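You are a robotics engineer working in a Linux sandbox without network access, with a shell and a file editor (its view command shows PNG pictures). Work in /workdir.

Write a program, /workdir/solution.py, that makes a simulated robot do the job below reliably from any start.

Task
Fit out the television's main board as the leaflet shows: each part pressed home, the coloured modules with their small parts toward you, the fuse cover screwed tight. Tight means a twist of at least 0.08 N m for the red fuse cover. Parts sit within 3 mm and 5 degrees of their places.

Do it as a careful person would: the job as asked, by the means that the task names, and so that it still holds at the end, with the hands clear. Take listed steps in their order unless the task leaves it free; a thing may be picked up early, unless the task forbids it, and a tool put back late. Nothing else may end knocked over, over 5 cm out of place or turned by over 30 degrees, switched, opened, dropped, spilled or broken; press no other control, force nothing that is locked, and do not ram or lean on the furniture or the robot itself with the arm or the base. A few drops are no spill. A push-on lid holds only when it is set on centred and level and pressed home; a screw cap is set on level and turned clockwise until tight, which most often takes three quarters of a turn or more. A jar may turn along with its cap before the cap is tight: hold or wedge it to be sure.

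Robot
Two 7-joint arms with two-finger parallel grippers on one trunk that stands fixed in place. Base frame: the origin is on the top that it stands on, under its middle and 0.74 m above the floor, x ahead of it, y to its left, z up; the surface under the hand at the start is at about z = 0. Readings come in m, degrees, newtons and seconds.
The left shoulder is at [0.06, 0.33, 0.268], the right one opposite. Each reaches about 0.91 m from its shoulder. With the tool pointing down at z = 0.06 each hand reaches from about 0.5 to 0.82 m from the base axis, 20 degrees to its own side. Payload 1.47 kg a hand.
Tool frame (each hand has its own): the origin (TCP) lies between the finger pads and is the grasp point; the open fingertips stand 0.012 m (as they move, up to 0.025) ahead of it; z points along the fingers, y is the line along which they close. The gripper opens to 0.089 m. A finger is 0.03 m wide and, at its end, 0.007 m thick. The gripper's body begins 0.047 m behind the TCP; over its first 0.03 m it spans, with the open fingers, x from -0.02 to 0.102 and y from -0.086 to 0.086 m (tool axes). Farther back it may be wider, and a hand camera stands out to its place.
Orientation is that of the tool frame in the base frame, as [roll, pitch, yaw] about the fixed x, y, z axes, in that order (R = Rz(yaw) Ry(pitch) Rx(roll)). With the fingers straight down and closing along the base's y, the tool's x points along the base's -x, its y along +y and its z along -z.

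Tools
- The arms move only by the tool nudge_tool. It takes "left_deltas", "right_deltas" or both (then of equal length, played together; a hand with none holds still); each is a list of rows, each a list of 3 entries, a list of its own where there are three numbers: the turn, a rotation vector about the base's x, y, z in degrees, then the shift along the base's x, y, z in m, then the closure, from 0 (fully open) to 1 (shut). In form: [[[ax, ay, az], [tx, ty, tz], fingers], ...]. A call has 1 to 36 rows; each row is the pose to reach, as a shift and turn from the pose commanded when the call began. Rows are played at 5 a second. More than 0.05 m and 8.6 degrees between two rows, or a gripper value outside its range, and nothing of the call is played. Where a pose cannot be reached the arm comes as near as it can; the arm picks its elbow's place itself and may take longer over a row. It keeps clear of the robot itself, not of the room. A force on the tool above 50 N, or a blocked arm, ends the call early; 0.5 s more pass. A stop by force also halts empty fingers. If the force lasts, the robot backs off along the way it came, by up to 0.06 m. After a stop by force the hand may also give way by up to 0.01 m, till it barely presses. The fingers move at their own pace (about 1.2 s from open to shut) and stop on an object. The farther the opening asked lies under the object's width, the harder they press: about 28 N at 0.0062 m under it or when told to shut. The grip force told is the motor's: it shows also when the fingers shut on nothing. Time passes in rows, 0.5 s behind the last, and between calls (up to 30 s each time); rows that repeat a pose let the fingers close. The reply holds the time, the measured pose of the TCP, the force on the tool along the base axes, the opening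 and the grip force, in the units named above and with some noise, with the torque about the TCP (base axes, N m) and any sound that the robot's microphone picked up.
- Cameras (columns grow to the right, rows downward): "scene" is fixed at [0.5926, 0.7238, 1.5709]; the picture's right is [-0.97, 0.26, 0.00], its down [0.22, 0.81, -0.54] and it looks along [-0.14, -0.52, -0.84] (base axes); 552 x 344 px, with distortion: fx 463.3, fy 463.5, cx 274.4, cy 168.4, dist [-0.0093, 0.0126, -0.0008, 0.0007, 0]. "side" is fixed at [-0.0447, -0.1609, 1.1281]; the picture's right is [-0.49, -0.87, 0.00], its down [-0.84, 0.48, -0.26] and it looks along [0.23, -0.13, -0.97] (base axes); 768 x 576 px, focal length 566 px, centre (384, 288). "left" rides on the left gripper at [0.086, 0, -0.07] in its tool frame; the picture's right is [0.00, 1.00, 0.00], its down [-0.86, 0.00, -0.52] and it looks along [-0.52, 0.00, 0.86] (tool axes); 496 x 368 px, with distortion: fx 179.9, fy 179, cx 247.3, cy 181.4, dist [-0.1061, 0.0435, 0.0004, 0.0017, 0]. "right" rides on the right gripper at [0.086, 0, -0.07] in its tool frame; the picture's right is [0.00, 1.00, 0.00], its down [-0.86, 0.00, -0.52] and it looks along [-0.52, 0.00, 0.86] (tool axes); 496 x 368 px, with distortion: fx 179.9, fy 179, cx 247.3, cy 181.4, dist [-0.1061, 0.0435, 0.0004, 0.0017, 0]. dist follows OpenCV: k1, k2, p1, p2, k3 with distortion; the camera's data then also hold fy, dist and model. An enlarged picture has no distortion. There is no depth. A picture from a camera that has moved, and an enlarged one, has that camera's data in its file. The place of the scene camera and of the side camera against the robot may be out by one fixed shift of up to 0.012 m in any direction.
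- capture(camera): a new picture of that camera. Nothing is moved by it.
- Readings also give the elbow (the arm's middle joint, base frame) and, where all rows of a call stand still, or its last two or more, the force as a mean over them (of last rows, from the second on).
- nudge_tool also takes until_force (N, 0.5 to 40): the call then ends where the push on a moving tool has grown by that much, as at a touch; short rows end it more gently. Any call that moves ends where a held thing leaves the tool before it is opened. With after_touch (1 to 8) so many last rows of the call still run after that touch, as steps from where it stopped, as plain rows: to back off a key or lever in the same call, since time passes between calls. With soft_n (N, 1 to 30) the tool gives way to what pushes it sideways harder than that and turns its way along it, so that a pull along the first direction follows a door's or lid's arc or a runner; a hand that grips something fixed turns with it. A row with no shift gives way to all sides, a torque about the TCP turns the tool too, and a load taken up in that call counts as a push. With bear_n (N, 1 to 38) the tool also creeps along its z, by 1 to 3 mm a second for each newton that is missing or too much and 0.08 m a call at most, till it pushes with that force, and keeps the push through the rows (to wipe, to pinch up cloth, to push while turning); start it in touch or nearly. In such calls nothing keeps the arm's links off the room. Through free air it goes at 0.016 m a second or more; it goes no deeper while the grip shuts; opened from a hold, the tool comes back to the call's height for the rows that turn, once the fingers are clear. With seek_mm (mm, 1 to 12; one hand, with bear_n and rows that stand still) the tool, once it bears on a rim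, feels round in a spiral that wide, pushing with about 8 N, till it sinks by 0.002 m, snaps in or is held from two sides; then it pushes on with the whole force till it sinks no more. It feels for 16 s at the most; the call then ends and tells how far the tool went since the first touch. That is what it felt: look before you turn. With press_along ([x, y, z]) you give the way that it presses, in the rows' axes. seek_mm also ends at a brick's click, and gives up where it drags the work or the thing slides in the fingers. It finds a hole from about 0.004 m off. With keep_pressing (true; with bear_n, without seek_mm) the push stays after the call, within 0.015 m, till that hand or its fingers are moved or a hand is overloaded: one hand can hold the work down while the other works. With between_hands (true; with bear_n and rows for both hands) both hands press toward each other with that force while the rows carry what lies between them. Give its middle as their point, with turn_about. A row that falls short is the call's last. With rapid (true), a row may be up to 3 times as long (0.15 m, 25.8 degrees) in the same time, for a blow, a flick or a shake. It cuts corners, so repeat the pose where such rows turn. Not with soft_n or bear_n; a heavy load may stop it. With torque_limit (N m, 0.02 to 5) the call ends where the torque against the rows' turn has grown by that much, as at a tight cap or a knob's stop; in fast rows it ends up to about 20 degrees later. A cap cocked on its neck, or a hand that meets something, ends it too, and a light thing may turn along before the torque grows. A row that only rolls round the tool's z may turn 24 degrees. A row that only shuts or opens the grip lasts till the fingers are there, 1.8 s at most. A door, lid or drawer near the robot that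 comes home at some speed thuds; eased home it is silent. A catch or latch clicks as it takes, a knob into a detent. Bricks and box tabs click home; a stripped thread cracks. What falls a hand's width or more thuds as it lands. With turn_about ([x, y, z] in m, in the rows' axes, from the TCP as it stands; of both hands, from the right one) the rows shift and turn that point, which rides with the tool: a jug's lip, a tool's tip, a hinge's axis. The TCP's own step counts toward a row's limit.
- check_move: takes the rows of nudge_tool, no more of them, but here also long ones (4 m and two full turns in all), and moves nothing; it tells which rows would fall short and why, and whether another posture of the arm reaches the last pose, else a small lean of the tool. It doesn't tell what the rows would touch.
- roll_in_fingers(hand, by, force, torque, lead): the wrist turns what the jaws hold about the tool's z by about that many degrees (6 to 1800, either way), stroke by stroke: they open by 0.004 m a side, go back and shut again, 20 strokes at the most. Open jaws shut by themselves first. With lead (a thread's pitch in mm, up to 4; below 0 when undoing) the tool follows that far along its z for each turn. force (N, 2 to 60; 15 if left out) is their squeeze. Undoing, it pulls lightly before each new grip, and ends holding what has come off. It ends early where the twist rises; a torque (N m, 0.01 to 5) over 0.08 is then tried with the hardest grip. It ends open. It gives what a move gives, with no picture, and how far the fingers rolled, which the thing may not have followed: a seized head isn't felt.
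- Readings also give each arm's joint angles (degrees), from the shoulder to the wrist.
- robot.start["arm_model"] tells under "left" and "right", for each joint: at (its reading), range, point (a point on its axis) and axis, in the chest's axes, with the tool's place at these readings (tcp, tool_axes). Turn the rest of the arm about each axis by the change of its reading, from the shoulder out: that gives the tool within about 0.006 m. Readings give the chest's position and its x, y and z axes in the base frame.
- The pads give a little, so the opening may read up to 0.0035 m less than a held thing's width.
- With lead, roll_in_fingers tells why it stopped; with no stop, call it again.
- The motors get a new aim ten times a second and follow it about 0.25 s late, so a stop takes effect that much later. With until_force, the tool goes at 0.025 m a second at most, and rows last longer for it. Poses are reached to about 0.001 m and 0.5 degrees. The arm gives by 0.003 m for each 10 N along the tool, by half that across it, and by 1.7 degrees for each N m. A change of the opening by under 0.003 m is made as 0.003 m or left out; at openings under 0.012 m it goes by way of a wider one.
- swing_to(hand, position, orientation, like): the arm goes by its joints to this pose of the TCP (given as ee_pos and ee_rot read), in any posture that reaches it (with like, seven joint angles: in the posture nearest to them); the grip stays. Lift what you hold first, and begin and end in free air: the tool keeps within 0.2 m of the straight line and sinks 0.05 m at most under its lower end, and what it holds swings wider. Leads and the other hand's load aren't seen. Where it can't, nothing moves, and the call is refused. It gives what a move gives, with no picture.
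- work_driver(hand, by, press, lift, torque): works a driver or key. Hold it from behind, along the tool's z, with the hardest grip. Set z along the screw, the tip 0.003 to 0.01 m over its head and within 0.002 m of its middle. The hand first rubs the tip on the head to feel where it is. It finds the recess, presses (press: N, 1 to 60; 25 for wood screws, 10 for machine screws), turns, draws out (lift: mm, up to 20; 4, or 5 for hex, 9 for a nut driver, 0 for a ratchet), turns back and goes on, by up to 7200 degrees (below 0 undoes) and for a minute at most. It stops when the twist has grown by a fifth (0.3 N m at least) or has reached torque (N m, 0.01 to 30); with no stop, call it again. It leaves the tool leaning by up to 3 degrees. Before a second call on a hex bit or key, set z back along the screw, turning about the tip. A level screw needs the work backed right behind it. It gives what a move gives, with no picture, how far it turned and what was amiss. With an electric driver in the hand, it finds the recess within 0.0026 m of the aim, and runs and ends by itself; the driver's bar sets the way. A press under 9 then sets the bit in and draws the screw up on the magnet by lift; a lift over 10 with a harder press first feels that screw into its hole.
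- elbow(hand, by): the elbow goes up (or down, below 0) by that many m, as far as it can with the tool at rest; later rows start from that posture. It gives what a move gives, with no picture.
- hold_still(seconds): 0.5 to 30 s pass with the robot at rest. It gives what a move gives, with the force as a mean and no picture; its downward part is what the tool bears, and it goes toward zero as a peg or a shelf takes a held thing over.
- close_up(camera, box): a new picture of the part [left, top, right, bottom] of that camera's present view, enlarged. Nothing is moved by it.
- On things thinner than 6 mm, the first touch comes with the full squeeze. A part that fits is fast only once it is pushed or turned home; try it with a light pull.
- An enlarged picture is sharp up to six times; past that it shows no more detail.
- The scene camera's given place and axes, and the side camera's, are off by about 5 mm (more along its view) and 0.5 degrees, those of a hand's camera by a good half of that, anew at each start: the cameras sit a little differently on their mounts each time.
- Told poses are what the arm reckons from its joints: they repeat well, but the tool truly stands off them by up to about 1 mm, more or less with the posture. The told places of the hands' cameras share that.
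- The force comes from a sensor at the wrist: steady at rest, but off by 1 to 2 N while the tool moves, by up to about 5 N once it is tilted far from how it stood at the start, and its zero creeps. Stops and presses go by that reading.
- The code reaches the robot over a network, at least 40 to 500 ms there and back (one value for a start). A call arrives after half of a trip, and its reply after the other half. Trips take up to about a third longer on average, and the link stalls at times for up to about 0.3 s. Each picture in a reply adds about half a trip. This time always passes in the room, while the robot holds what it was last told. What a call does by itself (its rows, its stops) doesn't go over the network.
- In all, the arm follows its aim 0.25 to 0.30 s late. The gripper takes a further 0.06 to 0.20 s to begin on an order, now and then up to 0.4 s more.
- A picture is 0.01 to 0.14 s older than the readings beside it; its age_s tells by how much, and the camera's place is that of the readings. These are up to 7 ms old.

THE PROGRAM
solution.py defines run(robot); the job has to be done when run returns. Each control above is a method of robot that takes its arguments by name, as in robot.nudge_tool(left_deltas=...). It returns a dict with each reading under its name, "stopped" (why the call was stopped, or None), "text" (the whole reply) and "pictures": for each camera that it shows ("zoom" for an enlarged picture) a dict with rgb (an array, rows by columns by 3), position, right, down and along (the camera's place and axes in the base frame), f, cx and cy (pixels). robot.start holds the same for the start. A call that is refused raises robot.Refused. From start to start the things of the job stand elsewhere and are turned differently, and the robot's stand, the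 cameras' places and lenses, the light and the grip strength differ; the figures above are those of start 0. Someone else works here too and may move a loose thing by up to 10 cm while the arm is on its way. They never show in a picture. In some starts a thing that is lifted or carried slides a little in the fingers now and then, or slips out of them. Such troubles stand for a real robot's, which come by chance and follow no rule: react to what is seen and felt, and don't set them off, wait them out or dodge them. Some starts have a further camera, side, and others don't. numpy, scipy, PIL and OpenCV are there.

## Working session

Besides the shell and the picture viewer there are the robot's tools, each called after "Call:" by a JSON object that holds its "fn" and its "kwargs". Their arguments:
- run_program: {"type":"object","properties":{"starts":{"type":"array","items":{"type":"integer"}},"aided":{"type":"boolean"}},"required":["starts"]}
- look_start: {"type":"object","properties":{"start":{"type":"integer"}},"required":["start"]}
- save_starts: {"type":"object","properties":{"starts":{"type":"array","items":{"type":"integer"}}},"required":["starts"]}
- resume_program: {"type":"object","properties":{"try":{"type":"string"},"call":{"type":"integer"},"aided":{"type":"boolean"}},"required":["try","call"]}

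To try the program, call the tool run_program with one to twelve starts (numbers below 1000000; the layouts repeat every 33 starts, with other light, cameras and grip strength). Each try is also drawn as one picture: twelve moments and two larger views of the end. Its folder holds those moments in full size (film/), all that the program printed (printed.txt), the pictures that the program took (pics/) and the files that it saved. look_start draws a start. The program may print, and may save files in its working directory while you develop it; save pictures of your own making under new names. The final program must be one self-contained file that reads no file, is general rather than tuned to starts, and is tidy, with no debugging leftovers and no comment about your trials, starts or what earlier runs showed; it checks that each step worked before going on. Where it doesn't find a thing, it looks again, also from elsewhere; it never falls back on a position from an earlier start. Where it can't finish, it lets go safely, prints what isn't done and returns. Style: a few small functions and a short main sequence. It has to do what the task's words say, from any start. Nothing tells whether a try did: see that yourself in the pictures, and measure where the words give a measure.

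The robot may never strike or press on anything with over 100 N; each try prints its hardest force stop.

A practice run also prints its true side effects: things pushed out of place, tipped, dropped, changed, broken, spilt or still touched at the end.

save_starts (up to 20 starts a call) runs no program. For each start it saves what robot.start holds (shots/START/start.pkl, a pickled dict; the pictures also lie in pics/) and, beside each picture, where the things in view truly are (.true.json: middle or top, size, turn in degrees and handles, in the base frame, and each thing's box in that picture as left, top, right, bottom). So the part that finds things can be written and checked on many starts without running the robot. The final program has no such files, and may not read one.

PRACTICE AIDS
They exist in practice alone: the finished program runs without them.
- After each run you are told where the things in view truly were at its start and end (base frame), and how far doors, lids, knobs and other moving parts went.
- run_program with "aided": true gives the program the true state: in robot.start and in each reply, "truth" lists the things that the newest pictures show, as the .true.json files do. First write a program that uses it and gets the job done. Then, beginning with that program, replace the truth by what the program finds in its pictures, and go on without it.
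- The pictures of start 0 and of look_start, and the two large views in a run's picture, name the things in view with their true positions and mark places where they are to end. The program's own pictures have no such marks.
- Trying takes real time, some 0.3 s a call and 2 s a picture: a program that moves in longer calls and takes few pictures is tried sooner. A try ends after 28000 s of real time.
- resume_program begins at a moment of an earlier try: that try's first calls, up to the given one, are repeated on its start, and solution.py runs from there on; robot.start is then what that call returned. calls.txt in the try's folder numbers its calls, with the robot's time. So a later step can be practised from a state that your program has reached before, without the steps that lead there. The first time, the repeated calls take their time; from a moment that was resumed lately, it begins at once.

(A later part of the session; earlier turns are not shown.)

```bash
cd /workdir && cat src/35_search* && cat dev/hooks.py dev/keep.py
```

```text
# ---------------------------------------------------------------- finding things

RNG = np.random.default_rng(0)
WELL_SEEN, BARELY_SEEN = 0.52, 0.28       # shares of a model's edges that are found in pictures
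DAPPLED = 0.115                           # more contrast than a module's bare side has
UPRIGHT, LYING, UPSIDE_DOWN = [np.eye(4)], [turn(Y, 90), turn(Y, -90), turn(X, 90)], [turn(X, 180)]
ANY_REST = UPRIGHT + LYING + UPSIDE_DOWN
QUARTER_TURNS = [pose(axes=axes) for axes in Rotation.create_group("O").as_matrix().round()]
CARD = lattice([0], np.linspace(-19, 19, 57), np.linspace(14, 37, 35)).reshape(57, 35, 3) * MM
BENCH_SKIN, BOARD_SKIN, LEAFLET_SKIN = Skin(FRAME + TRAYS, 1500), Skin(BOARD, 9000), Skin(LEAFLET, 600)


def judge(skin, poses, sights):
    return sum(sight.judge(skin, poses) for sight in sights)


def climb(skin, poses, sights, leeway, keeps=(32, 20, 14, 10, 8, 8, 6, 6)):
    """Shake the best of the poses, ever more gently, toward the colours in the sights; the best come first."""
    gains = np.concatenate([judge(skin, poses[k:k + 400], sights)[0] for k in range(0, len(poses), 400)])
    for stage, keep in enumerate(keeps):
        trials = np.repeat(poses[np.argsort(-gains)[:keep]], 14, axis=0)
        steps = RNG.normal(size=(len(trials), 6)) @ leeway.T * 0.78 ** stage
        steps[::14] = 0
        turns = Rotation.from_rotvec(steps[:, 3:]).as_matrix()
        arms = trials[:, :3, :3] @ skin.points.mean(0)
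        trials[:, :3, 3] += steps[:, :3] + arms - np.einsum("nij,nj->ni", turns, arms)
        trials[:, :3, :3] = turns @ trials[:, :3, :3]
        gains = judge(skin, trials, sights)[0].reshape(-1, 14)
        poses, gains = trials[gains.argmax(1) + np.arange(0, len(trials), 14)], gains.max(1)
    return poses[np.argsort(-gains)]


def resting(kind, feet, rests, step=15):
    """The poses in which a part rests over points of the floor, at every so many degrees of heading."""
    ways = [pose(((kind.middle - kind.corners) @ rest[2, :3]).max() * Z) @ turn(Z, yaw) @ rest @ pose(-kind.middle)
            for rest in rests for yaw in range(0, 360, step)]
    return np.concatenate([pose(foot) @ np.array(ways) for foot in feet])


def floor_under(bodies, points):
    """The points dropped onto the bodies, and the colour that each lands on."""
    eye = np.array([0.3, -0.1, 100.0])
    rays = points * [1, 1, 0] - eye
    depth, colour = cast(bodies, eye, rays)
    return eye + rays * np.minimum(depth, 2)[:, None], colour


def hot_spots(kind, floor, sight, count):
    """The points of the floor over which the sight shows most of the part's colours."""
    size, heights = np.sqrt(kind.bulk) * MM, np.array([kind.half[0], *kind.half[2] * np.array([1, 1.8])])
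    view, probes = sight.view, (floor + heights[:, None, None] * Z).reshape(-1, 3)
    colours = [colour for colour in PALETTE if np.mean(kind.skin.colours == colour) > 0.2]
    width = max(2, round(0.35 * size * view.f / np.median(sight.depth)))
    gain = (view.likeness[colours].max(0) - sight.explained).reshape(view.rows, -1)
    gain = cv2.blur(gain, (width, width)) - 2 * np.maximum(0, cv2.blur(gain, (4 * width, 4 * width)))
    index, seen = sight.spots(apply(inverse(view.pose), probes).T)
    found, heat = [], (seen * gain.ravel()[index]).reshape(3, -1).max(0)
    while len(found) < count and heat.max(initial=0) > 0.5:
        found.append(floor[heat.argmax()])
        heat[np.linalg.norm(floor - found[-1], axis=1) < 30 * MM] = 0
    return found


def stands_out(kind, T, sights):
    """Whether the colours end where the part does; the fuse would fit into any pale patch otherwise."""
    shifts = [pose(shift * MM) for shift in (0 * Z, 8 * Y, -8 * Y, 28 * Z, -28 * Z)]
    here, *beside = judge(kind.skin, T @ np.array(shifts), sights)[0]
    return kind is not FUSE or max(beside) < 0.4 * here


def pick_out(kinds, floor, sight, rests, visited):
    """The plainest sign of a part of these kinds over the floor's points, away from the visited places; or None."""
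    best, found = 40, None
    for place in visited:
        floor = floor[np.linalg.norm(floor[:, :2] - place[:2], axis=1) > 15 * MM]
    for kind in kinds:
        for foot in hot_spots(kind, floor, sight, 2):
            T = climb(kind.skin, resting(kind, [foot], rests), [sight], spread([6, 6, 1], [0, 0, 12]))[0]
            plainness = sight.judge(kind.skin, T[None])[:, 0] @ [1, -0.4 if kind.thin else -0.8]
            fresh = all(np.linalg.norm(apply(T, kind.middle) - place) > 15 * MM for place in visited)
            if plainness > best and fresh and stands_out(kind, T, [sight]):
                best, found = plainness, Part(kind, T)
    return found


@cache
def twins(kind):
    """The distinct turns after which a part, or its main solid, fills about the same space."""
    found = [np.eye(4)]
    for box, twist in itertools.product((kind, kind.solids[0]), QUARTER_TURNS):
        twin = pose(box.middle) @ twist @ pose(-box.middle)
        apart = np.abs(np.array(found)[:, None] @ kind.spins - twin)[..., 2 * kind.round:].max((2, 3))
        if apart.min() > 3 * MM and np.abs(np.abs(twist[:3, :3]) @ box.half - box.half).max() < 3.1 * MM:
            found.append(twin)
    return np.array(found)


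def sunk(kind, T):
    """How many mm of a part would be under the bench's top."""
    return max(0, -apply(T, kind.corners)[:, 2].min() / MM)


def merit(kind, T, support, sights):
    """How likely a pose is: by the share of its edges that was found, its colours, its marks and how it rests."""
    gain, area = judge(kind.skin, T[None], sights)[:, 0]
    marks = edges_in(sights, kind.marks, T, 1.0, kind.solids) if kind.marks else []
    shown = sum(edges.pull(T, 0.6)[2] - 0.3 * edges.weight.sum() for edges in marks)
    return (4 * support + gain / (0.5 * area + 0.5 * len(sights) * kind.bulk)
            + 2 * shown / (sum(edges.weight.sum() for edges in marks) + 8)
            + 0.6 * (np.abs(T[2, :3]).max() > 0.9995) - 0.3 * max(0, sunk(kind, T) - 2))


def colours_agree(kind, T, sights):
    gain, area = judge(kind.skin, T[None], sights)[:, 0]
    return gain >= 0.3 * area - 100


def unspun(kind, T, like):
    """The pose, with a round part turned about its axis so that its y lies as in the other pose."""
    x = unit(np.cross(like[:3, 1], T[:3, 2]))
    return pose(T[:3, 3], np.column_stack([x, np.cross(T[:3, 2], x), T[:3, 2]])) if kind.round else T


def plumb(kind, T):
    """The pose turned about the part's middle so that its steepest axis is vertical."""
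    axis = T[:3, np.abs(T[2, :3]).argmax()]
    return displaced(T @ pose(kind.middle), np.r_[0, 0, 0, np.cross(axis, Z) / axis[2]]) @ pose(-kind.middle)


def pinpoint(kind, guesses, sights, tumbled=False):
    """The pose of a part in close sights, from guesses at it, and the share of its edges that was found."""
    if tumbled:
        middle = apply(guesses[0], kind.middle)
        guesses = np.array([pose(middle, axes) @ pose(-kind.middle) for axes in Rotation.random(600, RNG).as_matrix()])
    leeway = spread(6, 15) if tumbled else spread([6, 6, 3], [4, 4, 12])
    poses = climb(kind.skin, guesses, sights, leeway, keeps=(60, 40, 24, 16, 12, 10, 8, 8, 6))

    def best_of(starts):
        fits = [align(kind.solids, T, sights, spread(4, 8)) for T in starts]
        fits += [align(kind.solids, plumb(kind, T), sights, spread(4, [0.1, 0.1, 8])) for T, _ in fits]
        return max(fits, key=lambda fit: merit(kind, *fit, sights))

    T, support = best_of(best_of([*poses[:4], guesses[0]])[0] @ twins(kind))
    if kind is FUSE and T[2, 2] < 0:
        T = T @ pose(2 * kind.middle) @ turn(X, 180)
    level = np.cross(T[:3, 2], Z if abs(T[2, 2]) < 0.95 else X)
    return unspun(kind, T, pose(axes=np.column_stack([X, level, Z]))), support


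def grounded(kind, T, support, floor, sights):
    """The pose, slid along the line of sight till the part rests at the floor's height, if it fits as well there."""
    ray = apply(T, kind.middle) - sights[0].view.eye
    slid = pose(ray * (floor - apply(T, kind.corners)[:, 2].min()) / ray[2]) @ T
    fit = align(kind.solids, slid, sights, spread([3, 3, 0.4], [0.5, 0.5, 3]))
    return fit if fit[1] > support - 0.03 else (T, support)


def facing(kind, T, sight):
    """How plainly a sight shows a module's small parts on the side where the pose has them; below 0 if on the other."""
    eye, spots = apply(inverse(T), sight.view.eye), CARD.reshape(-1, 3)
    depth, _ = cast([(kind.solids, np.eye(4))], eye, spots - eye)
    shown = ((1 - depth) * abs(eye[0]) < 1.2 * MM) & sight.sees(apply(T, spots))
    shown = cv2.erode(shown.reshape(CARD.shape[:2]).astype(np.float32), np.ones((5, 5)))
    level = np.dstack([np.log(sample(sight.view.rgb, sight.view.project(apply(T, CARD))) + 20), np.ones_like(shown)])
    fine, coarse = (cv2.GaussianBlur(level * shown[..., None], (0, 0), width) + 1e-9 for width in (1.2, 4))
    contrast = np.linalg.norm(fine / fine[..., 3:] - coarse / coarse[..., 3:], axis=2)
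    return -np.sign(eye[0]) * ((contrast - DAPPLED) * shown).mean()


def recognise(kinds, guess, feet, sights):
    """The part, of one of the kinds, that close sights show where the guess is or over the feet; or None."""
    starts = {kind: np.concatenate([guess.pose[None], resting(kind, feet, ANY_REST)]) for kind in kinds}
    gains = {kind: judge(kind.skin, climb(kind.skin, poses, sights, spread([6, 6, 3], [4, 4, 12])), sights)[0].max()
             for kind, poses in starts.items()}
    most, fits = max(*gains.values(), 1), []

    def score(fit):
        return merit(*fit, sights) + 3 * judge(fit[0].skin, fit[1][None], sights)[0, 0] / most

    for tumbled in (False, True):
        fits += [(kind, *pinpoint(kind, starts[kind], sights, tumbled))
                 for kind in sorted(kinds, key=gains.get)[-3:] if gains[kind] > 0.5 * most]
        if not fits:
            return None
        kind, T, support = max(fits, key=score)
        if support > WELL_SEEN:
            break
    T, support = grounded(kind, T, support, feet[0][2], sights)
    gain, area = judge(kind.skin, T[None], sights)[:, 0]
    plain = gain > max(0.5 * area, 0.7 * len(sights) * kind.bulk) and support + 0.1 * min(3, gain / area) > WELL_SEEN
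    if kind in MODULES.values() and sum(facing(kind, T, sight) for sight in sights) < 0:
        T = T @ turn(Z, 180)
    return Part(kind, T) if plain and sunk(kind, T) < 4 and stands_out(kind, T, sights) else None


def find_board(sights):
    """The board with its trays, anywhere before the robot."""
    headings = np.array([turn(Z, yaw) for yaw in range(-24, 25, 8)])
    poses = np.concatenate([pose(at) @ headings for at in lattice(np.arange(0.15, 0.6, 0.025), np.arange(-0.6, 0.5, 0.025))])
    T = climb(BENCH_SKIN, poses, sights, spread([10, 10, 0], [0, 0, 3]), keeps=(8, 6, 4, 3, 2, 2, 2, 2, 1))[0]
    return align(BOARD + TRAYS, T, sights, spread([8, 8, 0], [0, 0, 2]), (8, 4))


def find_leaflet(board, sights):
    """The leaflet behind the board, in its own leaning frame."""
    places = lattice(np.arange(0.1, 0.35, 0.03), np.arange(-0.3, 0.31, 0.03))
    T = climb(LEAFLET_SKIN, np.array([board @ pose(at) @ LEAFLET_LEAN for at in places]), sights,
              spread([10, 10, 0], [0, 0, 3]), keeps=(8, 6, 4, 3, 2, 2))[0]
    return max((align(LEAFLET, pose(back * board[:3, 0]) @ T, sights, spread([20, 20, 0], [0, 0, 5]), (20, 10, 5, 3))
                for back in np.arange(-0.12, 0.121, 0.02)), key=lambda fit: fit[1])
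# dev only: logging and recording
import sys,time,os,pickle,traceback,functools,re
np.set_printoptions(precision=1,suppress=True,linewidth=220)
REPLAY=globals().get('REPLAY')
LOG=open('log.txt' if not REPLAY else '/tmp/replay.log','w'); NOW=[0,0]; TRUTH={}; TRACE=[]
START=int(os.getcwd().split('start')[-1]) if not REPLAY else REPLAY-132000
def P(*a): print('%4d %5.0f'%tuple(NOW),*a,file=LOG,flush=True)
def S6(A,B,axes=np.eye(3)): s=step_between(A,B); return np.r_[s[:3]@axes*1e3,np.degrees(s[3:]@axes)]
def PS(T,k): return '%s z%s y%s'%(apply(T,k.middle)*1e3,(T[:3,2]*100).round().astype(int),(T[:3,1]*100).round().astype(int))
class Recorder:
    def __init__(s,robot):
        s.r=robot; s.Refused=robot.Refused; s.start=robot.start; s.f=open('rec.pkl','wb') if not REPLAY else None; s.dump(('start',{},s.slim(robot.start,True)))
    def slim(s,r,all=False):
        r=dict(r); r['pictures']={k:{**p,'rgb':cv2.imencode('.png',p['rgb'])[1]} for k,p in r.get('pictures',{}).items() if all or k=='zoom'} if s.f else {}
        return r
    def dump(s,x):
        if s.f: pickle.dump(x,s.f); s.f.flush()
    def __getattr__(s,name):
        def f(**kw):
            try: r=getattr(s.r,name)(**kw)
            except s.Refused as e:
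                NOW[0]+=1; s.dump((name,kw,str(e))); P('   REFUSED',name,str(e)[:150]); raise
            NOW[0]+=1; NOW[1]=r.get('t',NOW[1]); s.dump((name,kw,s.slim(r)))
            TRUTH['last']=r.get('truth',[])
            h=[l for l in r.get('text','').split('\n') if l.startswith('heard') and l!='heard: snap']
            if h or (r.get('stopped') and 'as much as was asked' not in r['stopped']): P('   .',name,str(r.get('stopped'))[:75],h)
            if name=='roll_in_fingers' or 'seek_mm' in kw: P('   text',re.sub(r'\n(left|right|chest|t:)[^\n]*','','\n'+r['text']).replace('\n',' | ')[:300])
            return r
        return f
def near_truth(part):
    ts=[t for t in TRUTH.get('last',[]) if np.linalg.norm(np.array(t['centre'])-part.middle)<.02]
    return ' '.join('T[%s %s %s %s %s]'%(t['name'][:6],(part.middle-t['centre'])*1e3,t['yaw'],t['tilt'],t['foot_top_z']) for t in ts)
def wrap(name,after=None,before=None,owner=None):
    f=getattr(owner,name) if owner else globals()[name]
    def g(*a,**k):
        pre=before(*a,**k) if before else None; t=time.process_time()
        r=f(*a,**k)
        if after:
            m=after(r,pre,*a,**k)
            if m is not None: P(name+('(%.0fs)'%(time.process_time()-t))*(time.process_time()-t>1.5),m)
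        return r
    setattr(owner,name,g) if owner else globals().__setitem__(name,g)
ALIGNS=[]
wrap('align',lambda r,p,*a,**k:ALIGNS.append(r))
wrap('locate_bench',lambda r,p,c:'%s leaflet %s'%(c.board[:3,3]*1e3,(inverse(c.board)@c.leaflet)[:3,3]*1e3))
wrap('calibrate',lambda r,p,c,a:'%s mount %s board %s'%(a.side,S6(np.eye(4),a.mount),S6(np.eye(4),c.board)))
wrap('survey',lambda r,p,c,*a:'missing %s '%[k.name for k in missing(c)]+'; '.join('%s %s'%(q.kind.name[:6],(q.middle*1e3).round().astype(int)) for q in c.parts if not q.home))
PINS=[]
wrap('pinpoint',lambda r,p,k,g,s,tumbled=False:PINS.append('%s%s:%.2f'%(k.name[:3],'*'*tumbled,r[1])))
wrap('inspect',lambda r,p,c,q,ks:'%s %s -> %s (%s)'%(q.kind.name[:9],(q.middle*1e3).round().astype(int),'NOTHING '+near_truth(q) if not r else '%s %s %s'%('' if r.kind is q.kind else 'IS '+r.kind.name,PS(r.pose,r.kind),near_truth(r)),' '.join(PINS)),lambda *a:PINS.clear())
wrap('forget',None,lambda c,q:q in c.parts and sys._getframe(2).f_code.co_name!='inspect' and P('FORGET',q.kind.name,(q.middle*1e3).round(),sys._getframe(2).f_code.co_name),owner=Cell)
def _mv(m,p,s,*a,**k): return 'NONE' if not m else '%s stopovers %d cost %.1f lean %.0f/%.0f w %.1f open %.0f/%.0f tool %s to %s'%(m.arm.side,m.stopovers,m.put.cost+(m.take.cost if m.take else 0),lean_of(s.start@m.grasp.tool),lean_of(m.put.pose@m.grasp.tool),m.grasp.width*1e3,m.take.opening*1e3 if m.take else 0,m.put.opening*1e3,m.grasp.tool[:3,3]*1e3,m.put.pose[:3,3]*1e3)
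wrap('first_move',_mv,owner=Planner); wrap('move_on',_mv,owner=Planner)
wrap('take',lambda r,p,c,q,m:'  sup %.2f refined %s opening %.1f'%(ALIGNS[-1][1],S6(p,q.pose),m.arm.opening*1e3),lambda c,q,m:q.pose)
wrap('check_hold',lambda r,p,c,a:'  sup %s change %s z%s %s'%(' '.join('%.2f'%f[1] for f in ALIGNS[-4:]),S6(inverse(p),inverse(a.grasp.tool)),(a.part.pose[:3,2]*100).round().astype(int),near_truth(a.part)),lambda c,a:a.grasp.tool)
wrap('line_up',lambda r,p,c,a,seat,s:(TRACE.__setitem__(slice(None),[r]),'  sup %.2f socket %s'%(ALIGNS[-1][1],(apply(ALIGNS[-1][0]@inverse(c.board),seat[:3,3])-seat[:3,3])*1e3))[1])
wrap('touch_down',lambda r,p,a,fl,*x:'  by %s force %s over floor %.1f'%(S6(p,a.tcp)[:3],a.force-r,(a.tcp[2,3]-fl)*1e3),lambda a,*x:a.tcp)
STEPLOG=[]
wrap('shift',lambda r,p,a,by:STEPLOG.append((a.tcp[:3,3],a.force)),owner=Arm)
wrap('press',lambda r,p,a,rest,fl,*x:'  %s %s xy %s left %s'%('SNAP' if a.snapped else 'nosnap',' '.join('%.1f:%.0f'%((x[2]-fl)*1e3-3,F[2]-rest[2]) for x,F in STEPLOG),(a.tcp[:2,3]-p[:2,3])*1e3,a.force-rest),lambda a,*x:(STEPLOG.clear(),a.tcp)[1])
wrap('tighten',lambda r,p,*a:'RESULT fuse cover %s'%r)
wrap('looks_seated',lambda r,p,c,a,q:'  %s sup %.2f misfit %s %s'%(r,ALIGNS[-1][1],misfit(q.kind,ALIGNS[-1][0],q.pose)*[1e3,1e3,1],near_truth(q)))
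wrap('press_with_fingertips',lambda r,p,*a:str(r))
wrap('insert',lambda r,p,c,a,put:(p.kind.snaps and looks_seated(c,a,p),'RESULT %s %s'%(p.kind.name,p.home))[1],lambda c,a,put:a.part)
wrap('fit',None,lambda c,k,s:P('==== STEP',sum(q.home for q in c.parts),k.name))
_init=Setback.__init__
def _sb(s,m): _init(s,m); P('SETBACK',m)
Setback.__init__=_sb
_run=run
def run(robot):
    t0=time.time()
    try: _run(Recorder(robot))
    except Exception: P(traceback.format_exc())
    finally: P('END wall %.0f cpu %.0f'%(time.time()-t0,time.process_time()))
# dev only: keeps the close sights in sights.pkl
def keep_sights(G,path):
    out=open(path,'wb'); last=[]
    def png(a): return cv2.imencode('.png',a)[1]
    def pack(s):
        v=s.view
        if not hasattr(s,'packed'): s.packed=dict(rgb=png(v.rgb.astype(np.uint8)),pose=v.pose,f=v.f,centre=v.centre,wood=v.wood,depth=png((np.minimum(s.depth,6)*1e4).astype(np.uint16).reshape(v.rows,-1)),colour=png(s.colour.astype(np.uint8).reshape(v.rows,-1)))
        return s.packed
    def add(what,kind,T,sights,**k): pickle.dump(dict(what=what,kind=kind.name,pose=T,sights=[pack(s) for s in sights],call=G['NOW'][0],truth=G['TRUTH'].get('last'),**k),out); out.flush()
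    f=G['sight_of']
    def g(*a,**k): last[:]=last[-1:]+[f(*a,**k)]; return last[-1]
    G['sight_of']=g
    p=G['recognise']
    def q(kinds,guess,feet,sights):
        r=p(kinds,guess,feet,sights)
        add('free',(r or guess).kind,(r or guess).pose,sights,found=bool(r),guess=guess.pose,guess_kind=guess.kind.name,kinds=[k.name for k in kinds],feet=feet)
        return r
    G['recognise']=q
    c=G['check_hold']
    def h(cell,arm,*a,**k):
        exp=arm.tcp@G['inverse'](arm.grasp.tool); r=c(cell,arm,*a,**k); add('held',arm.part.kind,arm.part.pose,last[-1:],guess=exp,tcp=arm.tcp); return r
    G['check_hold']=h
    l=G['looks_seated']
    def m(cell,arm,part):
        r=l(cell,arm,part); add('seat',part.kind,part.pose,last[-1:],ok=r); return r
    G['looks_seated']=m
if 'REPLAY' in globals() and not REPLAY: keep_sights(globals(),'sights.pkl')
```

```bash
cd /workdir && cat src/60_plan* src/25_clear*
```

```text
# ---------------------------------------------------------------- planning how to move a part

PAD = 30 * MM
STEEPEST = 76           # degrees that the tool may lean as it takes or leaves a part on the bench
ASIDE = 3               # in place of a number of stopovers: the part is only to be got out into the open
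PATIENCE = 2500         # how many stances are weighed for one kind of move
COLUMN = np.array([0, 6, 12, 20, 30, 42, 56, 75]) * MM
BARE_BENCH = Obstacles([([block(WOOD, 4000, 4000, (-40, 0))], np.eye(4))], [])


def lean_of(T):
    return angle(T[..., :3, 2], -Z)


def contact_patch(corners):
    """A part's width along y, and a grid over what flat fingers touch on both of those sides."""
    sides = [corners[sign * corners[:, 1] > (sign * corners[:, 1]).max() - 0.6 * MM] for sign in (1, -1)]
    low, high = np.max([side.min(0) for side in sides], 0), np.min([side.max(0) for side in sides], 0)
    xs, zs = (np.linspace(low[k], high[k], 2 + int((high[k] - low[k]) / (2 * MM))) for k in (0, 2))
    return round(np.ptp(corners[:, 1]), 4), lattice(xs, [(low[1] + high[1]) / 2], zs)


def grips(kind):
    """Firm ways to take a part: the tool's pose in its frame, the width held, a cost and a number for the direction."""
    frames = [*(kind.spins[:6] if kind.round else (np.eye(4), turn(Z, 90))), turn(X, 90)]
    holds = [(frame, kind) for frame in frames] + [(np.eye(4), handle) for handle in kind.handles]
    for direction, ((frame, body), lean, flip) in enumerate(itertools.product(holds, range(0, 360, 15), (0, 180))):
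        width, patch = contact_patch(body.corners @ frame[:3, :3])
        axes, way = (turn(Y, lean) @ turn(Z, flip))[:3, :3], frame[:3, :3]
        if body is not kind and axes[2, 2] < -0.3:
            continue
        points, middle = patch @ axes, kind.middle @ way @ axes
        places = [(points[:, 0].mean() + aside, points[:, 2].min() + depth)
                  for aside, depth, _ in lattice((0, 6, -6), (9, 12, 15, 19, 24)) * MM]
        if kind.thin and way[0, 0] > 0.99:
            places += corner_places(body.half[0], patch, axes)
        for x, tip in places:
            held = points[(np.abs(points[:, 0] - x) < PAD / 2) & (points[:, 2] < tip)]
            firm = np.sqrt(held.var(0).sum()) if len(held) else 0
            if firm > (1.5 if kind.thin else 2) * MM and tip < points[:, 2].max() + 9 * MM:
                cost = 3 * MM / firm + 12 * np.linalg.norm(held.mean(0) - middle)
                cost += 20 * abs(x - points[:, 0].mean())
                yield frame @ pose(axes @ [x, points[0, 1], tip - tip_ahead(width)], axes), width, cost, direction


def corner_places(depth, patch, axes):
    """Where the fingers' ends are, along the tool's x and z, when a corner of them all but meets the bench.

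    That is how a thin part that lies flat is taken.
    """
    down = X * np.sign(axes[0, 2])
    corners = lattice([down[0] * (depth - 1.1 * MM)], [0], np.unique(patch[:, 2])) @ axes
    return [(x - np.sign(down @ axes[:, 0]) * (PAD + MM) / 2, tip) for x, _, tip in corners]


def pinches(kind, T):
    """Makeshift ways to take a part where it lies, from any heading, given as for grips."""
    for direction, (yaw, lean, _) in enumerate(lattice(range(0, 360, 10), range(-60, 61, 15))):
        axes = T[:3, :3].T @ (turn(Z, yaw) @ DOWN @ turn(Y, lean))[:3, :3]
        width, middle = np.ceil(np.ptp(kind.corners @ axes[:, 1]) / (2 * MM)) * 2 * MM, kind.middle @ axes
        for aside, beyond, _ in lattice((0, 6, -6, 12, -12), (8, 4, 2) if kind.thin else (8, 3, -2)) * MM:
            cost = 10 * (width - 2 * kind.half.min()) + 30 * abs(aside) + 40 * (8 * MM - beyond)
            if width < WIDEST - 14 * MM:
                yield pose(axes @ (middle + [aside, 0, beyond - tip_ahead(width)]), axes), width, cost, direction


def leeway_for(kind, stopovers):
    """The least clearance for the fingers."""
    return (0.7 if stopovers == ASIDE or kind.thin else 2) * MM


def squeeze(obstacles, poses, widths, least):
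    """How tight it is to come down to each tool pose and shut there (inf if too tight), and the opening to come with."""
    costs, openings = np.full(len(poses), np.inf), np.zeros(len(poses))
    for width in np.unique(widths):
        some = np.flatnonzero((widths == width) & (lean_of(poses) < STEEPEST) & (np.abs(poses[:, 2, 1]) < 0.6))
        gaps = obstacles.hand_gaps(poses[some], hand_balls(width))
        for play, extra in ((1.5 * MM + least, 0.4), (7 * MM, 0)):
            for height in COLUMN:
                some, gaps = some[gaps > least], gaps[gaps > least]
                gaps = np.minimum(gaps, obstacles.hand_gaps(backed_off(poses[some], height), hand_balls(width + 2 * play)))
            cost = np.where(gaps > least, extra + 80 * np.maximum(0, 5 * MM - gaps), np.inf)
            better = cost < costs[some]
            costs[some[better]], openings[some[better]] = cost[better], width + 2 * play
    return costs, openings


@dataclass
class Grasp:
    tool: np.ndarray    # the tool's pose in the part's frame
    width: float


@dataclass
class Stance:
    cost: float
    joints: np.ndarray  # the posture at cruising height
    opening: float
    pose: np.ndarray    # of the part


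@dataclass
class Move:
    arm: Arm
    grasp: Grasp
    take: Stance
    put: Stance
    stopovers: int      # how often the part has still to be taken anew


def stopover_rests(kind):
    """How a part is left on the bench at its last stopover and at an earlier one; thin parts topple from their feet."""
    if not kind.thin:
        return UPRIGHT, LYING[:2] + UPRIGHT
    return LYING[:2], LYING[:2] if kind.round else UPSIDE_DOWN


@cache
def grip_table(kind):
    """The grips' columns, and how tight each is on a bare bench at either stopover."""
    tools, widths, costs, directions = map(np.array, zip(*grips(kind)))

    def tightness(poses):
        level = np.where(np.abs(poses[:, 2, 1]) < 0.3, 0, np.inf)
        return squeeze(BARE_BENCH, poses, widths, leeway_for(kind, 1))[0] + (lean_of(poses) / 110) ** 2 + level

    return tools, widths, costs, directions, [np.min([tightness(T @ tools) for T in resting(kind, [0 * Z], rests, 360)], 0)
                                              for rests in stopover_rests(kind)]


def open_spots(cell, part, seat, whim):
    """A few places on the bench with room all round, near the part's way to its seat."""
    places = apply(cell.board, lattice(np.arange(-330, 380, 20), np.arange(-520, 480, 20)) * MM) * [1, 1, 0]
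    things = Obstacles([(STAND, np.eye(4)), (SURROUNDS + TRAYS + FRAME, cell.board), (LEAFLET, cell.leaflet),
                        *cell.hulls(but=part)], MAST)
    room = things.gaps(places[:, None] + 5 * MM * Z, np.array([part.kind.radius + 15 * MM]))
    costs = (12 * (FAR - room) + 10 * (room < 0) + 15 * np.maximum(0, 0.17 - places[:, 0]) + 0.3 * whim * RNG.random(len(room))
             + 0.6 * sum(np.linalg.norm(places - end, axis=1) for end in (part.middle, seat[:3, 3])))
    for _ in range(14):
        spot = places[costs.argmin()]
        costs[np.linalg.norm(places - spot, axis=1) < 70 * MM] = np.inf
        yield spot


class Planner:
    """Finds how to bring a part to its seat, by way of other rests on the bench where one grasp won't do.

    With some whim it strays from the best choices, so that a second attempt differs from the first.
    """

    def __init__(self, cell, part, seat, whim):
        kind = self.kind = part.kind
        self.arms, self.start, self.whim = cell.arms, part.pose, whim
        self.obstacles = {arm: cell.obstacles(arm, cell.hulls(but=part)) for arm in cell.arms}
        self.things = Obstacles(cell.fixtures() + cell.hulls(but=part), MAST)
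        tools, widths, costs, directions, tight = grip_table(kind)
        upright, seated = lean_of(tools) < kind.lean, costs + np.inf
        seated[upright] = (lean_of(tools[upright]) / 22) ** 2 + np.min(
            [squeeze(self.things, T @ tools[upright], widths[upright], 2 * MM)[0] for T in seat @ kind.spins], 0)
        costs = costs + whim * RNG.random(len(costs))
        self.grips = [(tools, widths, costs + extra, directions) for extra in (seated, *tight)]
        spots = list(open_spots(cell, part, seat, whim))
        self.goals = [seat @ kind.spins, *(resting(kind, spots, rests, 30)
                                           for rests in (*stopover_rests(kind), [pose(axes=part.pose[:3, :3])]))]
        self.onwards, self.patience = {}, 0

    def onward(self, stop, stopovers):
        """The next move from one of the goals that leave so many stopovers, or None."""
        if (stop, stopovers) not in self.onwards:
            self.onwards[stop, stopovers] = self.move(self.goals[stopovers][stop], stopovers - 1, enough=1)
        return self.onwards[stop, stopovers]

    def stance(self, arm, T, grasp, tight, opening, near):
        """How the arm comes down to the part's pose T from the posture near; None if it can't."""
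        self.patience -= 1
        hand = hand_balls(opening, apply(inverse(grasp.tool), self.kind.corners[::3]))
        top = aloft(T @ grasp.tool, hand)
        gap = self.obstacles[arm].hand_gaps([top], hand)[0]
        if gap > 4 * MM and not arm.shuns(top) and not arm.shuns(T @ grasp.tool):
            reach = reachable(arm.side, [top, T @ grasp.tool], hand_balls(opening), self.obstacles[arm], near)
            return reach and Stance(tight + reach[0] + 150 * max(0, SAFE - gap), reach[1], opening, T)

    def delivery(self, arm, grasp, near, stopovers):
        """The best stance to end a carry with, or None."""
        if self.patience < 0:
            return None
        goals = self.goals[stopovers]
        tools = goals @ grasp.tool
        fit = np.flatnonzero(np.abs(tools[:, 2, 1]) < 0.3)
        widths = np.full(len(fit), grasp.width)
        tight, openings = squeeze(self.things, tools[fit], widths, leeway_for(self.kind, stopovers))
        tight += 0.6 * fit / len(goals) * (stopovers > 0)
        stances = []
        for k in np.argsort(tight)[:min(60, np.isfinite(tight).sum())]:
            stance = self.stance(arm, goals[fit[k]], grasp, tight[k], openings[k], near)
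            if stance and (stopovers != 2 or self.onward(fit[k], 2)):
                stances.append((stance, fit[k]))
            if len(stances) >= (12, 10, 2, 6)[stopovers]:
                break
        stances.sort(key=lambda option: option[0].cost)
        return next((stance for stance, stop in stances if stopovers != 1 or self.onward(stop, 1)), None)

    def move(self, start, stopovers, enough):
        """The best move from the pose start after which the part has to be taken anew so many times, or None."""
        if self.patience < 0:
            return None
        table = self.grips[stopovers] if stopovers < ASIDE else [np.array(c) for c in zip(*pinches(self.kind, start))]
        tools, widths, costs, directions = (column[np.isfinite(table[2])] for column in table)
        poses = start @ tools
        tight, openings = squeeze(self.things, poses, widths, leeway_for(self.kind, stopovers))
        costs = costs + tight + (lean_of(poses) / 70) ** 2 + 2 * poses[:, 2, 1] ** 2
        order = np.argsort(costs + self.whim * RNG.random(len(costs)))[:np.isfinite(tight).sum()]
        order = order[np.sort(np.unique(directions[order], return_index=True)[1])]
        takes = []
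        for k, arm in itertools.product(order, self.arms):
            grasp = Grasp(tools[k], widths[k])
            if len(takes) < 8 and (take := self.stance(arm, start, grasp, costs[k], openings[k], arm.joints)):
                takes.append((take, arm, grasp))
        moves = (Move(arm, grasp, take, put, stopovers) for take, arm, grasp in sorted(takes, key=lambda take: take[0].cost)
                 if (put := self.delivery(arm, grasp, take.joints, stopovers)))
        return min(itertools.islice(moves, enough), key=lambda move: move.take.cost + move.put.cost, default=None)

    def first_move(self, options=(0, 1, 2, ASIDE)):
        for stopovers in options:
            self.patience = PATIENCE
            if move := self.move(self.start, stopovers, enough=(4, 2, 1, 2)[stopovers]):
                return move
        return None

    def move_on(self, arm, options=(0, 1, 2, ASIDE)):
        """Where the arm should bring the part that it holds already."""
        for stopovers in options:
            self.patience = PATIENCE
            if stopovers or lean_of(arm.grasp.tool) < self.kind.lean + 8:
                if put := self.delivery(arm, arm.grasp, arm.joints, stopovers):
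                    return Move(arm, arm.grasp, None, put, stopovers)
        return None
# ---------------------------------------------------------------- keeping clear

FAR, SAFE, LINK_MARGIN, ARMS_APART = 40 * MM, 12 * MM, 8 * MM, 14 * MM
LEVER = np.radians([0.65, 0.65, 0.5, 0.55, 0.3, 0.28, 0.12])        # about how far a degree moves the hand
PARKED = np.array([0.0, -20, 0, 68, 0, 122, 0])
EASY = np.array([90, 70, 90, 150, 175, 175, 175])
STAND = [drum(UNKNOWN, 100, (0, 78)), block(UNKNOWN, (-105, 78), 66, (72, 135)),
         block(UNKNOWN, (-260, 20), 220, (780, 1300)),
         *(solid for y in (-330, 330) for solid in (drum(UNKNOWN, 128, (0, 12), at=(60, y)),
                                                    block(UNKNOWN, (-40, 60), 60, (0, 55), at=(0, y))))]
MAST = beads((-12, 0, 140), (-190, 0, 800), 38)
OPEN_HAND = hand_balls(WIDEST)
# The robot keeps its hands, which it takes for open ones, this far from the feet of its arms.
KEEP_OUT = np.vstack([balls for y in (-330, 330)
                      for balls in (beads((76, y, 54), (59, y, 139), 63), beads((60, y, 150), (60, y, 270), 55))])


class Obstacles:
    """Boxes round the solids of (solids, pose) bodies, and balls."""

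    def __init__(self, bodies, balls):
        boxes = [(T @ pose(solid.middle), solid.half, 0.0) for solids, T in bodies for solid in solids]
        boxes += [(pose(ball[:3]), np.zeros(3), ball[3]) for ball in balls]
        frames, self.half, self.radius = (np.array(column) for column in zip(*boxes))
        self.middle, self.axes = frames[:, :3, 3], frames[:, :3, :3]
        extent = (np.abs(self.axes) @ self.half[..., None])[..., 0] + self.radius[:, None] + FAR
        self.low, self.high = self.middle - extent, self.middle + extent

    def gaps(self, centres, radii):
        """The least clearance of each row of balls, FAR at most."""
        centres = np.ascontiguousarray(centres.transpose(0, 2, 1))
        low, high = (centres - radii).min(2), (centres + radii).max(2)
        row, box = np.nonzero(((low[:, None] < self.high) & (high[:, None] > self.low)).all(2))
        local = self.axes[box].transpose(0, 2, 1) @ (centres[row] - self.middle[box, :, None])
        out = np.abs(local) - self.half[box, :, None]
        distance = np.sqrt((np.maximum(out, 0) ** 2).sum(1)) + np.minimum(out.max(1), 0)
        gaps = np.full(len(centres), FAR)
        np.minimum.at(gaps, row, (distance - radii).min(1) - self.radius[box])
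        return gaps

    def hand_gaps(self, poses, hand):
        poses = np.asarray(poses)
        return np.minimum(*(self.gaps(balls[:, :3] @ poses[:, :3, :3].transpose(0, 2, 1) + poses[:, None, :3, 3], balls[:, 3])
                            for balls in (hand[hand[:, 3] > 0], hand[hand[:, 3] == 0])))

    def link_gaps(self, side, joints, hand):
        """Clearance of the links from these obstacles, and of the links and the hand from one another."""
        hand = hand[(hand[:, 3] > 0) | (np.arange(len(hand)) % 9 == 0)]
        centres = arm_balls(side, joints, hand)
        radii, link = np.r_[LINK_BALLS[:, 3], hand[:, 3]], np.r_[LINK_OF, np.full(len(hand), 7)]
        a, b = np.nonzero((link - link[:, None] >= 3) | ((link == 7) & (link[:, None] == 5)))
        room = radii[a] + radii[b] + 14 * MM * (link[a] < 5)
        own = (np.linalg.norm(centres[:, a] - centres[:, b], axis=2) - room).min(1)
        limbs = (link >= 2) & (link < 7)
        return np.minimum(own, self.gaps(centres[:, limbs], radii[limbs] + LINK_MARGIN))

    def arm_gaps(self, side, joints, hand):
        tools = links(side, joints)[:, 7] @ TOOL
        return np.min([self.link_gaps(side, joints, hand), self.hand_gaps(tools, hand),
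                       ARM_FEET.hand_gaps(tools, OPEN_HAND)], axis=0)


ARM_FEET = Obstacles([], KEEP_OUT)


def stride(a, b):
    return np.linalg.norm((b - a) * LEVER, axis=-1)


def find_way(side, start, goal, hand, obstacles, rng, detour=False):
    """Postures to pass through from start to goal with straight moves of the joints, or None."""
    def gaps(joints):
        return obstacles.arm_gaps(side, joints, hand)

    def free(a, b):
        line = np.linspace(a, b, 3 + int(stride(a, b) / (12 * MM)))
        need = np.minimum(SAFE, np.minimum(*(gap - 2 * MM + 0.1 * stride(end, line) for end, gap in ends)))
        return all((gaps(line[part]) >= need[part]).all() for part in np.s_[::4, :])

    ends = list(zip((start, goal), gaps(np.array([start, goal]))))
    if not detour and free(start, goal):
        return [goal]
    for scatter in (20, 35, 55):
        share = rng.choice([0, 0.25, 0.5, 0.75, 1], (160, 1))
        raised = rng.random((160, 1)) * scatter / 55
        nodes = (start + share * (goal - start)) * (1 - raised) + raised * PARKED
        nodes = np.clip(nodes + rng.normal(size=nodes.shape) * scatter * 0.6, LOWEST + 8, HIGHEST - 8)
        nodes = nodes[(nodes[:, 1] > -55) & ((links(side, nodes)[:, 7] @ TOOL)[:, 0, 3] > 0.15)]
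        nodes = np.vstack([start, goal, nodes[gaps(nodes) > 2 * SAFE][:60]])
        length, checked = stride(nodes[:, None], nodes) + 0.1, set()
        length[:2, :2] = 0
        for _ in range(80):
            before = dijkstra(length, indices=1, return_predecessors=True)[1]
            way = [0]
            while way[-1] > 1 or len(way) == 1:
                way.append(before[way[-1]])
            if way[-1] < 0:
                break
            for a, b in zip(way, way[1:]):
                if (a, b) not in checked and not free(nodes[a], nodes[b]):
                    length[a, b] = length[b, a] = 0
                    break
                checked.add((a, b))
            else:
                return list(nodes[way[1:]])
    return None


def reachable(side, poses, hand, obstacles, near):
    """The best posture for moving straight through the tool poses: (cost, joints at the first), or None."""
    room = ARM_FEET.hand_gaps(poses, OPEN_HAND).min()
    if room < 1 * MM:
        return None
    rows = np.array([postures(side, T) for T in poses])
    rows = rows[:, (rows[..., 5] > 10).all(0) & (stride(rows[:-1], rows[1:]) < 0.3).all(0)]
    slack = np.minimum(rows - LOWEST, HIGHEST - rows).min((0, 2))
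    elbows = links(side, rows[-1])[:, 3, 2] @ np.r_[ELBOW, 1]
    cost = (0.5 * stride(near, rows[0]) + 0.02 * np.maximum(20 - slack, 0) + 2 * (0.56 - elbows)
            + 0.01 * np.maximum(45 - rows[..., 3].min(0), 0) + 0.01 * np.maximum(np.abs(rows[0]) - EASY, 0).sum(1)
            + 0.2 * np.maximum(rows[..., 3].max(0) - 170, 0))
    for some in np.split(np.argsort(cost), [6]):
        if len(some):
            gap = np.min([obstacles.link_gaps(side, joints[some], hand) for joints in rows], 0)
            total = np.where(gap < 4 * MM, np.inf, cost[some] + 15 * np.maximum(0.025 - gap, 0))
            if total.min() < np.inf:
                return total.min() + 60 * max(0, 0.02 - room), rows[0, some[total.argmin()]]
    return None
```

```bash
cd /workdir && cat dev/step.sh; cat dev/t58.py dev/t59.py; for s in 430 431; do echo == $s; awk '/STEP 8 /,/STEP 10 /' runs/027_start$s/log.txt | cut -c1-230; done
```

```text
#!/bin/bash
# step.sh run word [width]: the log of one step, short
awk -v w="$2" '/==== STEP/{on=index($0,w)} on' runs/$1/log.txt | grep -v 'touch_down\|survey\|line_up' | sed 's/ module//g; s/  */ /g; s/T\[[^]]*\][^]]*\][^]]*\]//2g' | awk '/NOTHING/{n++; if(n>3) next} !/NOTHING/{n=0} 1' | cut -c1-${3:-150}
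# held fits: present method against a grid of starts
from harvest import *
def fits_of(kind,expected,tcp,sights,grid):
    axes=tcp[:3,:3]; pivot=tcp[:3,3]+15*MM*axes[:,2]-expected[:3,3]
    fits=[align(kind.solids,expected,sights,spread([0.6,0.4,0.6],[0.4,1.5,0.4],axes,pivot),(1.5,0.8,0.5))]
    slid=climb(kind.skin,expected[None],sights,spread([4,0,4],[0,8,0],axes),keeps=(1,6,6,5,4,4,3))
    starts=[expected,*slid[:2]]
    if grid: starts+=[displaced(expected,spread([x,0,z],[0,p,0],axes,pivot).sum(1)) for x,z,p in lattice((0,4,-4),(0,5,-5),(0,7,-7))[1:]]
    fits+=[align(kind.solids,T,sights,spread([3,0.4,3],[0.4,6,0.4],axes,pivot),(3,1.5,0.8,0.5)) for T in starts]
    return fits
def one(run):
    out=[]
    for g in load('','held',run):
        k=NAMED[g['kind']]; ss=[unpack(d) for d in g['sights']]; t=truth_of(g); t0=time.time()
        fits=fits_of(k,g['guess'],g['tcp'],ss,True)
        out.append(dict(run=run,call=g['call'],kind=k.name,guess=g['guess'],tcp=g['tcp'],fits=fits,gains=judge(k.skin,np.array([f[0] for f in fits]),ss),truth=t,time=time.time()-t0))
    return out
if __name__=='__main__':
    from multiprocessing import Pool
    D=[f.split('/')[1] for a in sys.argv[1:] for f in sorted(glob.glob(f'runs/{a}'))]; pickle.dump(sum(Pool(2,maxtasksperchild=1).map(one,D,1),[]),open('/tmp/H.pkl','wb'))
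from harvest import *
H=pickle.load(open('/tmp/H.pkl','rb')); print(len(H),'time',np.mean([h['time'] for h in H]))
def pick(h,n,pen=.01):
    k=NAMED[h['kind']]
    sc=[f[1]+.06*(i==0)-pen*np.linalg.norm(apply(f[0],k.corners)-apply(h['guess'],k.corners),axis=1).mean()/MM for i,f in enumerate(h['fits'][:n])]
    return int(np.argmax(sc))
def ch(h,i):
    k=NAMED[h['kind']]; s=step_between(h['guess']@pose(k.middle),h['fits'][i][0]@pose(k.middle)); a=h['tcp'][:3,:3]; return np.r_[s[:3]@a*1e3,np.degrees(s[3:]@a)][[0,2,4]].round(1)
def err(h,i): return ((apply(h['fits'][i][0],NAMED[h['kind']].middle)-h['truth']['centre'])*1e3).round(1) if h['truth'] else ''
import collections; S=collections.defaultdict(list)
for h in H:
    a,b=pick(h,3),pick(h,99); S[h['kind'].split()[-1] if 'transf' not in h['kind'] else h['kind'][:3]].append(h['fits'][b][1])
    if np.abs(ch(h,a)-ch(h,b)).max()>.8 or np.abs(ch(h,b)).max()>3: print(h['run'][-3:],h['call'],h['kind'][:6],'%.2f |'%h['fits'][0][1],'%.2f'%h['fits'][a][1],ch(h,a),err(h,a),'|','%.2f'%h['fits'][b][1] if a!=b else '',*([ch(h,b),err(h,b)] if a!=b else []))
for k,v in S.items(): print(k,len(v),np.percentile(v,[0,10,50]).round(2),end='; ')
== 430
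 910  1440 ==== STEP 8 shield can
 918  1450 inspect shield ca [509  -7  27] ->  [508.9  -7.7  28. ] z[  0   0 100] y[-100   -9    0]  (shi:0.76)
 918  1450 first_move right stopovers 0 cost 1.2 lean 0/0 w 25.4 open 39/39 tool [-0. -0. 56.] to [365.2 -94.5  28.8]
 931  1473 take   sup 0.75 refined [-0.8 -0.1 -0.3  0.1  0.1 -0.2] opening 25.2
 936  1483 check_hold   sup 0.75 0.42 0.37 0.46 change [ 0.   0.2  0.6 -0.2  0.1  0.4] z[  0   0 100] 
 938  1485 line_up   sup 0.66 socket [-0.2 -0.2  0.3]
 941  1493 touch_down   by [ -0.4  -0.4 -46.5] force [-0.3 -0.4 -0.1] over floor 10.8
 947  1501 press   nosnap 5.8:-0 5.0:2 5.0:8 5.0:11 4.9:15 5.0:1 xy [ 0.  -0.1] left [-0.2 -0.4  0.6]
 951  1506 touch_down   by [-0.1  0.   0. ] force [ 0.6  0.3 -0.2] over floor 11.9
 960  1517 press   nosnap 8.5:4 8.0:6 4.9:5 4.8:10 4.7:13 4.6:17 4.5:18 4.3:21 4.6:1 xy [-0.2 -0.4] left [0.7 0.4 0.6]
 964  1522 touch_down   by [ 0.5 -0.3 -0.6] force [ 0.6 -0.4  0.4] over floor 11.4
 971  1531 press   nosnap 7.8:4 4.6:1 4.4:4 4.3:9 4.3:11 4.2:17 4.3:2 xy [0.4 0.1] left [ 0.5 -0.6  2.5]
 975  1535 touch_down   by [ 0.1 -0.1  0. ] force [0.  1.2 0. ] over floor 11.2
 982  1544 press   nosnap 5.5:0 4.6:1 4.5:6 4.4:9 4.3:14 4.2:16 4.4:-0 xy [ 0.1 -0.3] left [ 0.9  1.5 -0.1]
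 986  1550 touch_down   by [ 0.3 -0.5 -3.4] force [-0.2  0.   0.7] over floor 7.3
 991  1556 press   nosnap 4.2:5 4.1:8 4.1:10 4.0:16 4.3:1 xy [-0.4  0.4] left [0.3 0.1 1. ]
 995  1561 touch_down   by [0. 0. 0.] force [0.6 0.6 0.4] over floor 10.6
1002  1570 press   nosnap 7.7:6 4.1:3 4.1:5 4.0:10 4.0:14 3.9:17 4.0:2 xy [ 0.2 -0.2] left [-1.7  0.6  1.6]
1006  1574 touch_down   by [ 0.1  0.2 -3.3] force [ 0.5 -0.2 -0.4] over floor 7.6
1011  1581 press   nosnap 4.2:3 4.0:6 4.0:11 4.0:15 4.2:1 xy [-0.1  0.2] left [0.3 0.8 0.7]
1015  1586 touch_down   by [ 0.8 -0.6 -0.6] force [-0.3  0.3 -0.1] over floor 10.8
1022  1595 press   nosnap 5.9:0 4.2:1 4.2:5 4.0:10 3.9:12 4.0:16 4.2:-0 xy [-0.2 -0.4] left [ 1.7  0.2 -0.2]
1026  1600 touch_down   by [ 0.1  0.3 -3.7] force [-0.2 -0.3  0.3] over floor 7.1
1031  1606 press   nosnap 3.9:4 3.9:10 3.9:12 3.8:16 3.9:0 xy [ 0.  -0.3] left [-0.5  2.5  0.1]
1035  1613 check_hold   sup 0.66 0.43 0.46 0.70 change [-1.4  0.3  4.8  0.2 -1.8 -0.5] z[  0   3 100] 
1037  1615 line_up   sup 0.65 socket [-0.2 -0.3  0.2]
1040  1624 touch_down   by [  0.1   0.1 -51.2] force [ 0.5 -0.1  0.3] over floor 6.3
1048  1634 press   nosnap 3.2:4 3.1:8 3.1:12 3.0:16 2.9:18 1.8:18 0.4:22 0.8:1 xy [ 0.  -2.4] left [0.9 0.2 0.9]
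1052  1638 looks_seated   True sup 0.67 misfit [0.7 1.7 3.6] 
1052  1638 insert(2s) RESULT shield can True
1052  1638 ==== STEP 9 shield can
1062  1652 inspect shield ca [422 305  27] ->  [422.5 305.3  27. ] z[  0   0 100] y[ 22 -98   0]  (shi:0.80)
1062  1652 first_move left stopovers 0 cost 1.5 lean 0/0 w 55.4 open 69/69 tool [-0.   0.  67.8] to [365.4 -17.5  28.8]
1071  1666 take   sup 0.76 refined [-0.4  0.3  1.2 -0.1  0.2  0.2] opening 55.1
1076  1676 check_hold   sup 0.76 0.79 0.80 0.80 change [-0.2 -0.6  0.5  0.1  0.3 -0.1] z[  0   0 100] 
1078  1678 line_up   sup 0.61 socket [0.4 0.3 1. ]
1081  1687 touch_down   by [  0.3   0.  -55.6] force [0.1 0.4 0.6] over floor 1.6
1089  1697 press   nosnap -1.5:5 -1.6:8 -1.6:13 -1.7:15 -1.8:16 -1.9:19 -1.8:24 -1.5:1 xy [-0.8 -0.5] left [ 0.1 -0.4  0.7]
1093  1701 looks_seated   True sup 0.79 misfit [0.5 0.7 0.5] 
1093  1701 insert RESULT shield can True
1093  1701 ==== STEP 10 capacitor
== 431
1011  1646 ==== STEP 8 shield can
1018  1656 inspect shield ca [501 511  27] ->  [501.1 511.2  27.2] z[  0   1 100] y[-12  99  -1]  (shi:0.65)
1018  1656 first_move left stopovers 0 cost 1.2 lean 0/0 w 25.4 open 39/39 tool [-0. -0. 56.] to [366.3 105.2  28.7]
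1026  1671 take   sup 0.77 refined [-0.4 -0.   0.4  0.1  0.2  0.2] opening 25.1
1032  1684 check_hold   sup 0.77 0.72 0.72 0.60 change [-0.1  0.5 -0.1  0.2 -0.3 -0.2] z[  0   1 100] 
1034  1686 line_up   sup 0.64 socket [-0.6  0.5  0.4]
1037  1695 touch_down   by [  0.2  -0.8 -54.7] force [-0.5 -0.2  0.5] over floor 2.6
1043  1704 press   nosnap -0.4:7 -0.5:13 -0.7:18 -0.8:18 -0.9:25 -0.8:3 xy [0.  0.3] left [-0.2 -0.9  2.9]
1047  1708 looks_seated   True sup 0.64 misfit [0.6 0.7 0.7] 
1047  1708 insert RESULT shield can True
1047  1708 ==== STEP 9 shield can
1063  1731 inspect(3s) shield ca [132 475  27] ->  [132.2 475.6  27.4] z[-53 -85  -1] y[ -1   0 100]  (shi:0.63 shi:0.47 shi*:0.47)
1063  1731 first_move left stopovers 2 cost 2.8 lean 61/30 w 55.0 open 69/69 tool [-19.7  11.4  27.5] to [144.1 480.5  12.7]
1073  1751 take   sup 0.69 refined [-1.7  0.7 -0.7 -0.   0.4 -0. ] opening 55.1
1079  1763 check_hold   sup 0.69 0.31 0.74 0.64 change [ 2.4  1.1  0.1 -0.4  0.   0.1] z[100   0   1] 
1083  1773 touch_down   by [ 0.3  0.2 -4.8] force [-0.1  0.   1.2] over floor 7.6
1107  1806 inspect(3s) shield ca [172 481  13] ->  [172.  479.1  12.6] z[  0 100   0] y[-100    0    0]  (shi:0.60 shi:0.59)
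1107  1806 first_move left stopovers 1 cost 2.2 lean 30/60 w 55.4 open 69/69 tool [-19.5   0.   38.8] to [171.6 480.5   0. ]
1117  1825 take   sup 0.78 refined [-0.7  1.1  0.9 -0.3  0.1 -0.2] opening 55.1
1123  1837 check_hold   sup 0.78 0.61 0.79 0.63 change [-2.4 -0.9 -0.4  0.1 -0.   0.1] z[  0   0 100] 
1127  1848 touch_down   by [ 0.1  0.2 -5. ] force [-0.1 -0.1  0.2] over floor 6.1
1138  1862 inspect shield ca [172 480  27] ->  [173.2 477.8  27.4] z[  0   0 100] y[87 49  0]  (shi:0.64)
1138  1862 first_move left stopovers 0 cost 1.8 lean 15/15 w 25.4 open 39/39 tool [-0.  9. 61.] to [366.4 182.2  28.7]
1146  1876 take   sup 0.85 refined [ 0.3  0.5  0.5 -0.2  0.3  0.3] opening 25.1
1152  1887 check_hold   sup 0.85 0.42 0.53 0.73 change [ 1.1  1.2  5.  -0.1  0.3  0.1] z[ -1  -1 100] 
1154  1889 line_up   sup 0.63 socket [-0.6  0.9  0.4]
1157  1898 touch_down   by [  0.8   0.1 -50.6] force [ 0.  -0.2  0.5] over floor 6.6
1164  1907 press   nosnap 3.5:6 3.5:10 3.4:14 2.2:16 1.3:19 0.8:21 1.0:1 xy [-0.3 -2.1] left [ 0.7 -0.4  0.6]
1168  1911 looks_seated   True sup 0.61 misfit [0.8 1.4 1.2] 
1168  1911 insert RESULT shield can True
1168  1911 ==== STEP 10 capacitor
```

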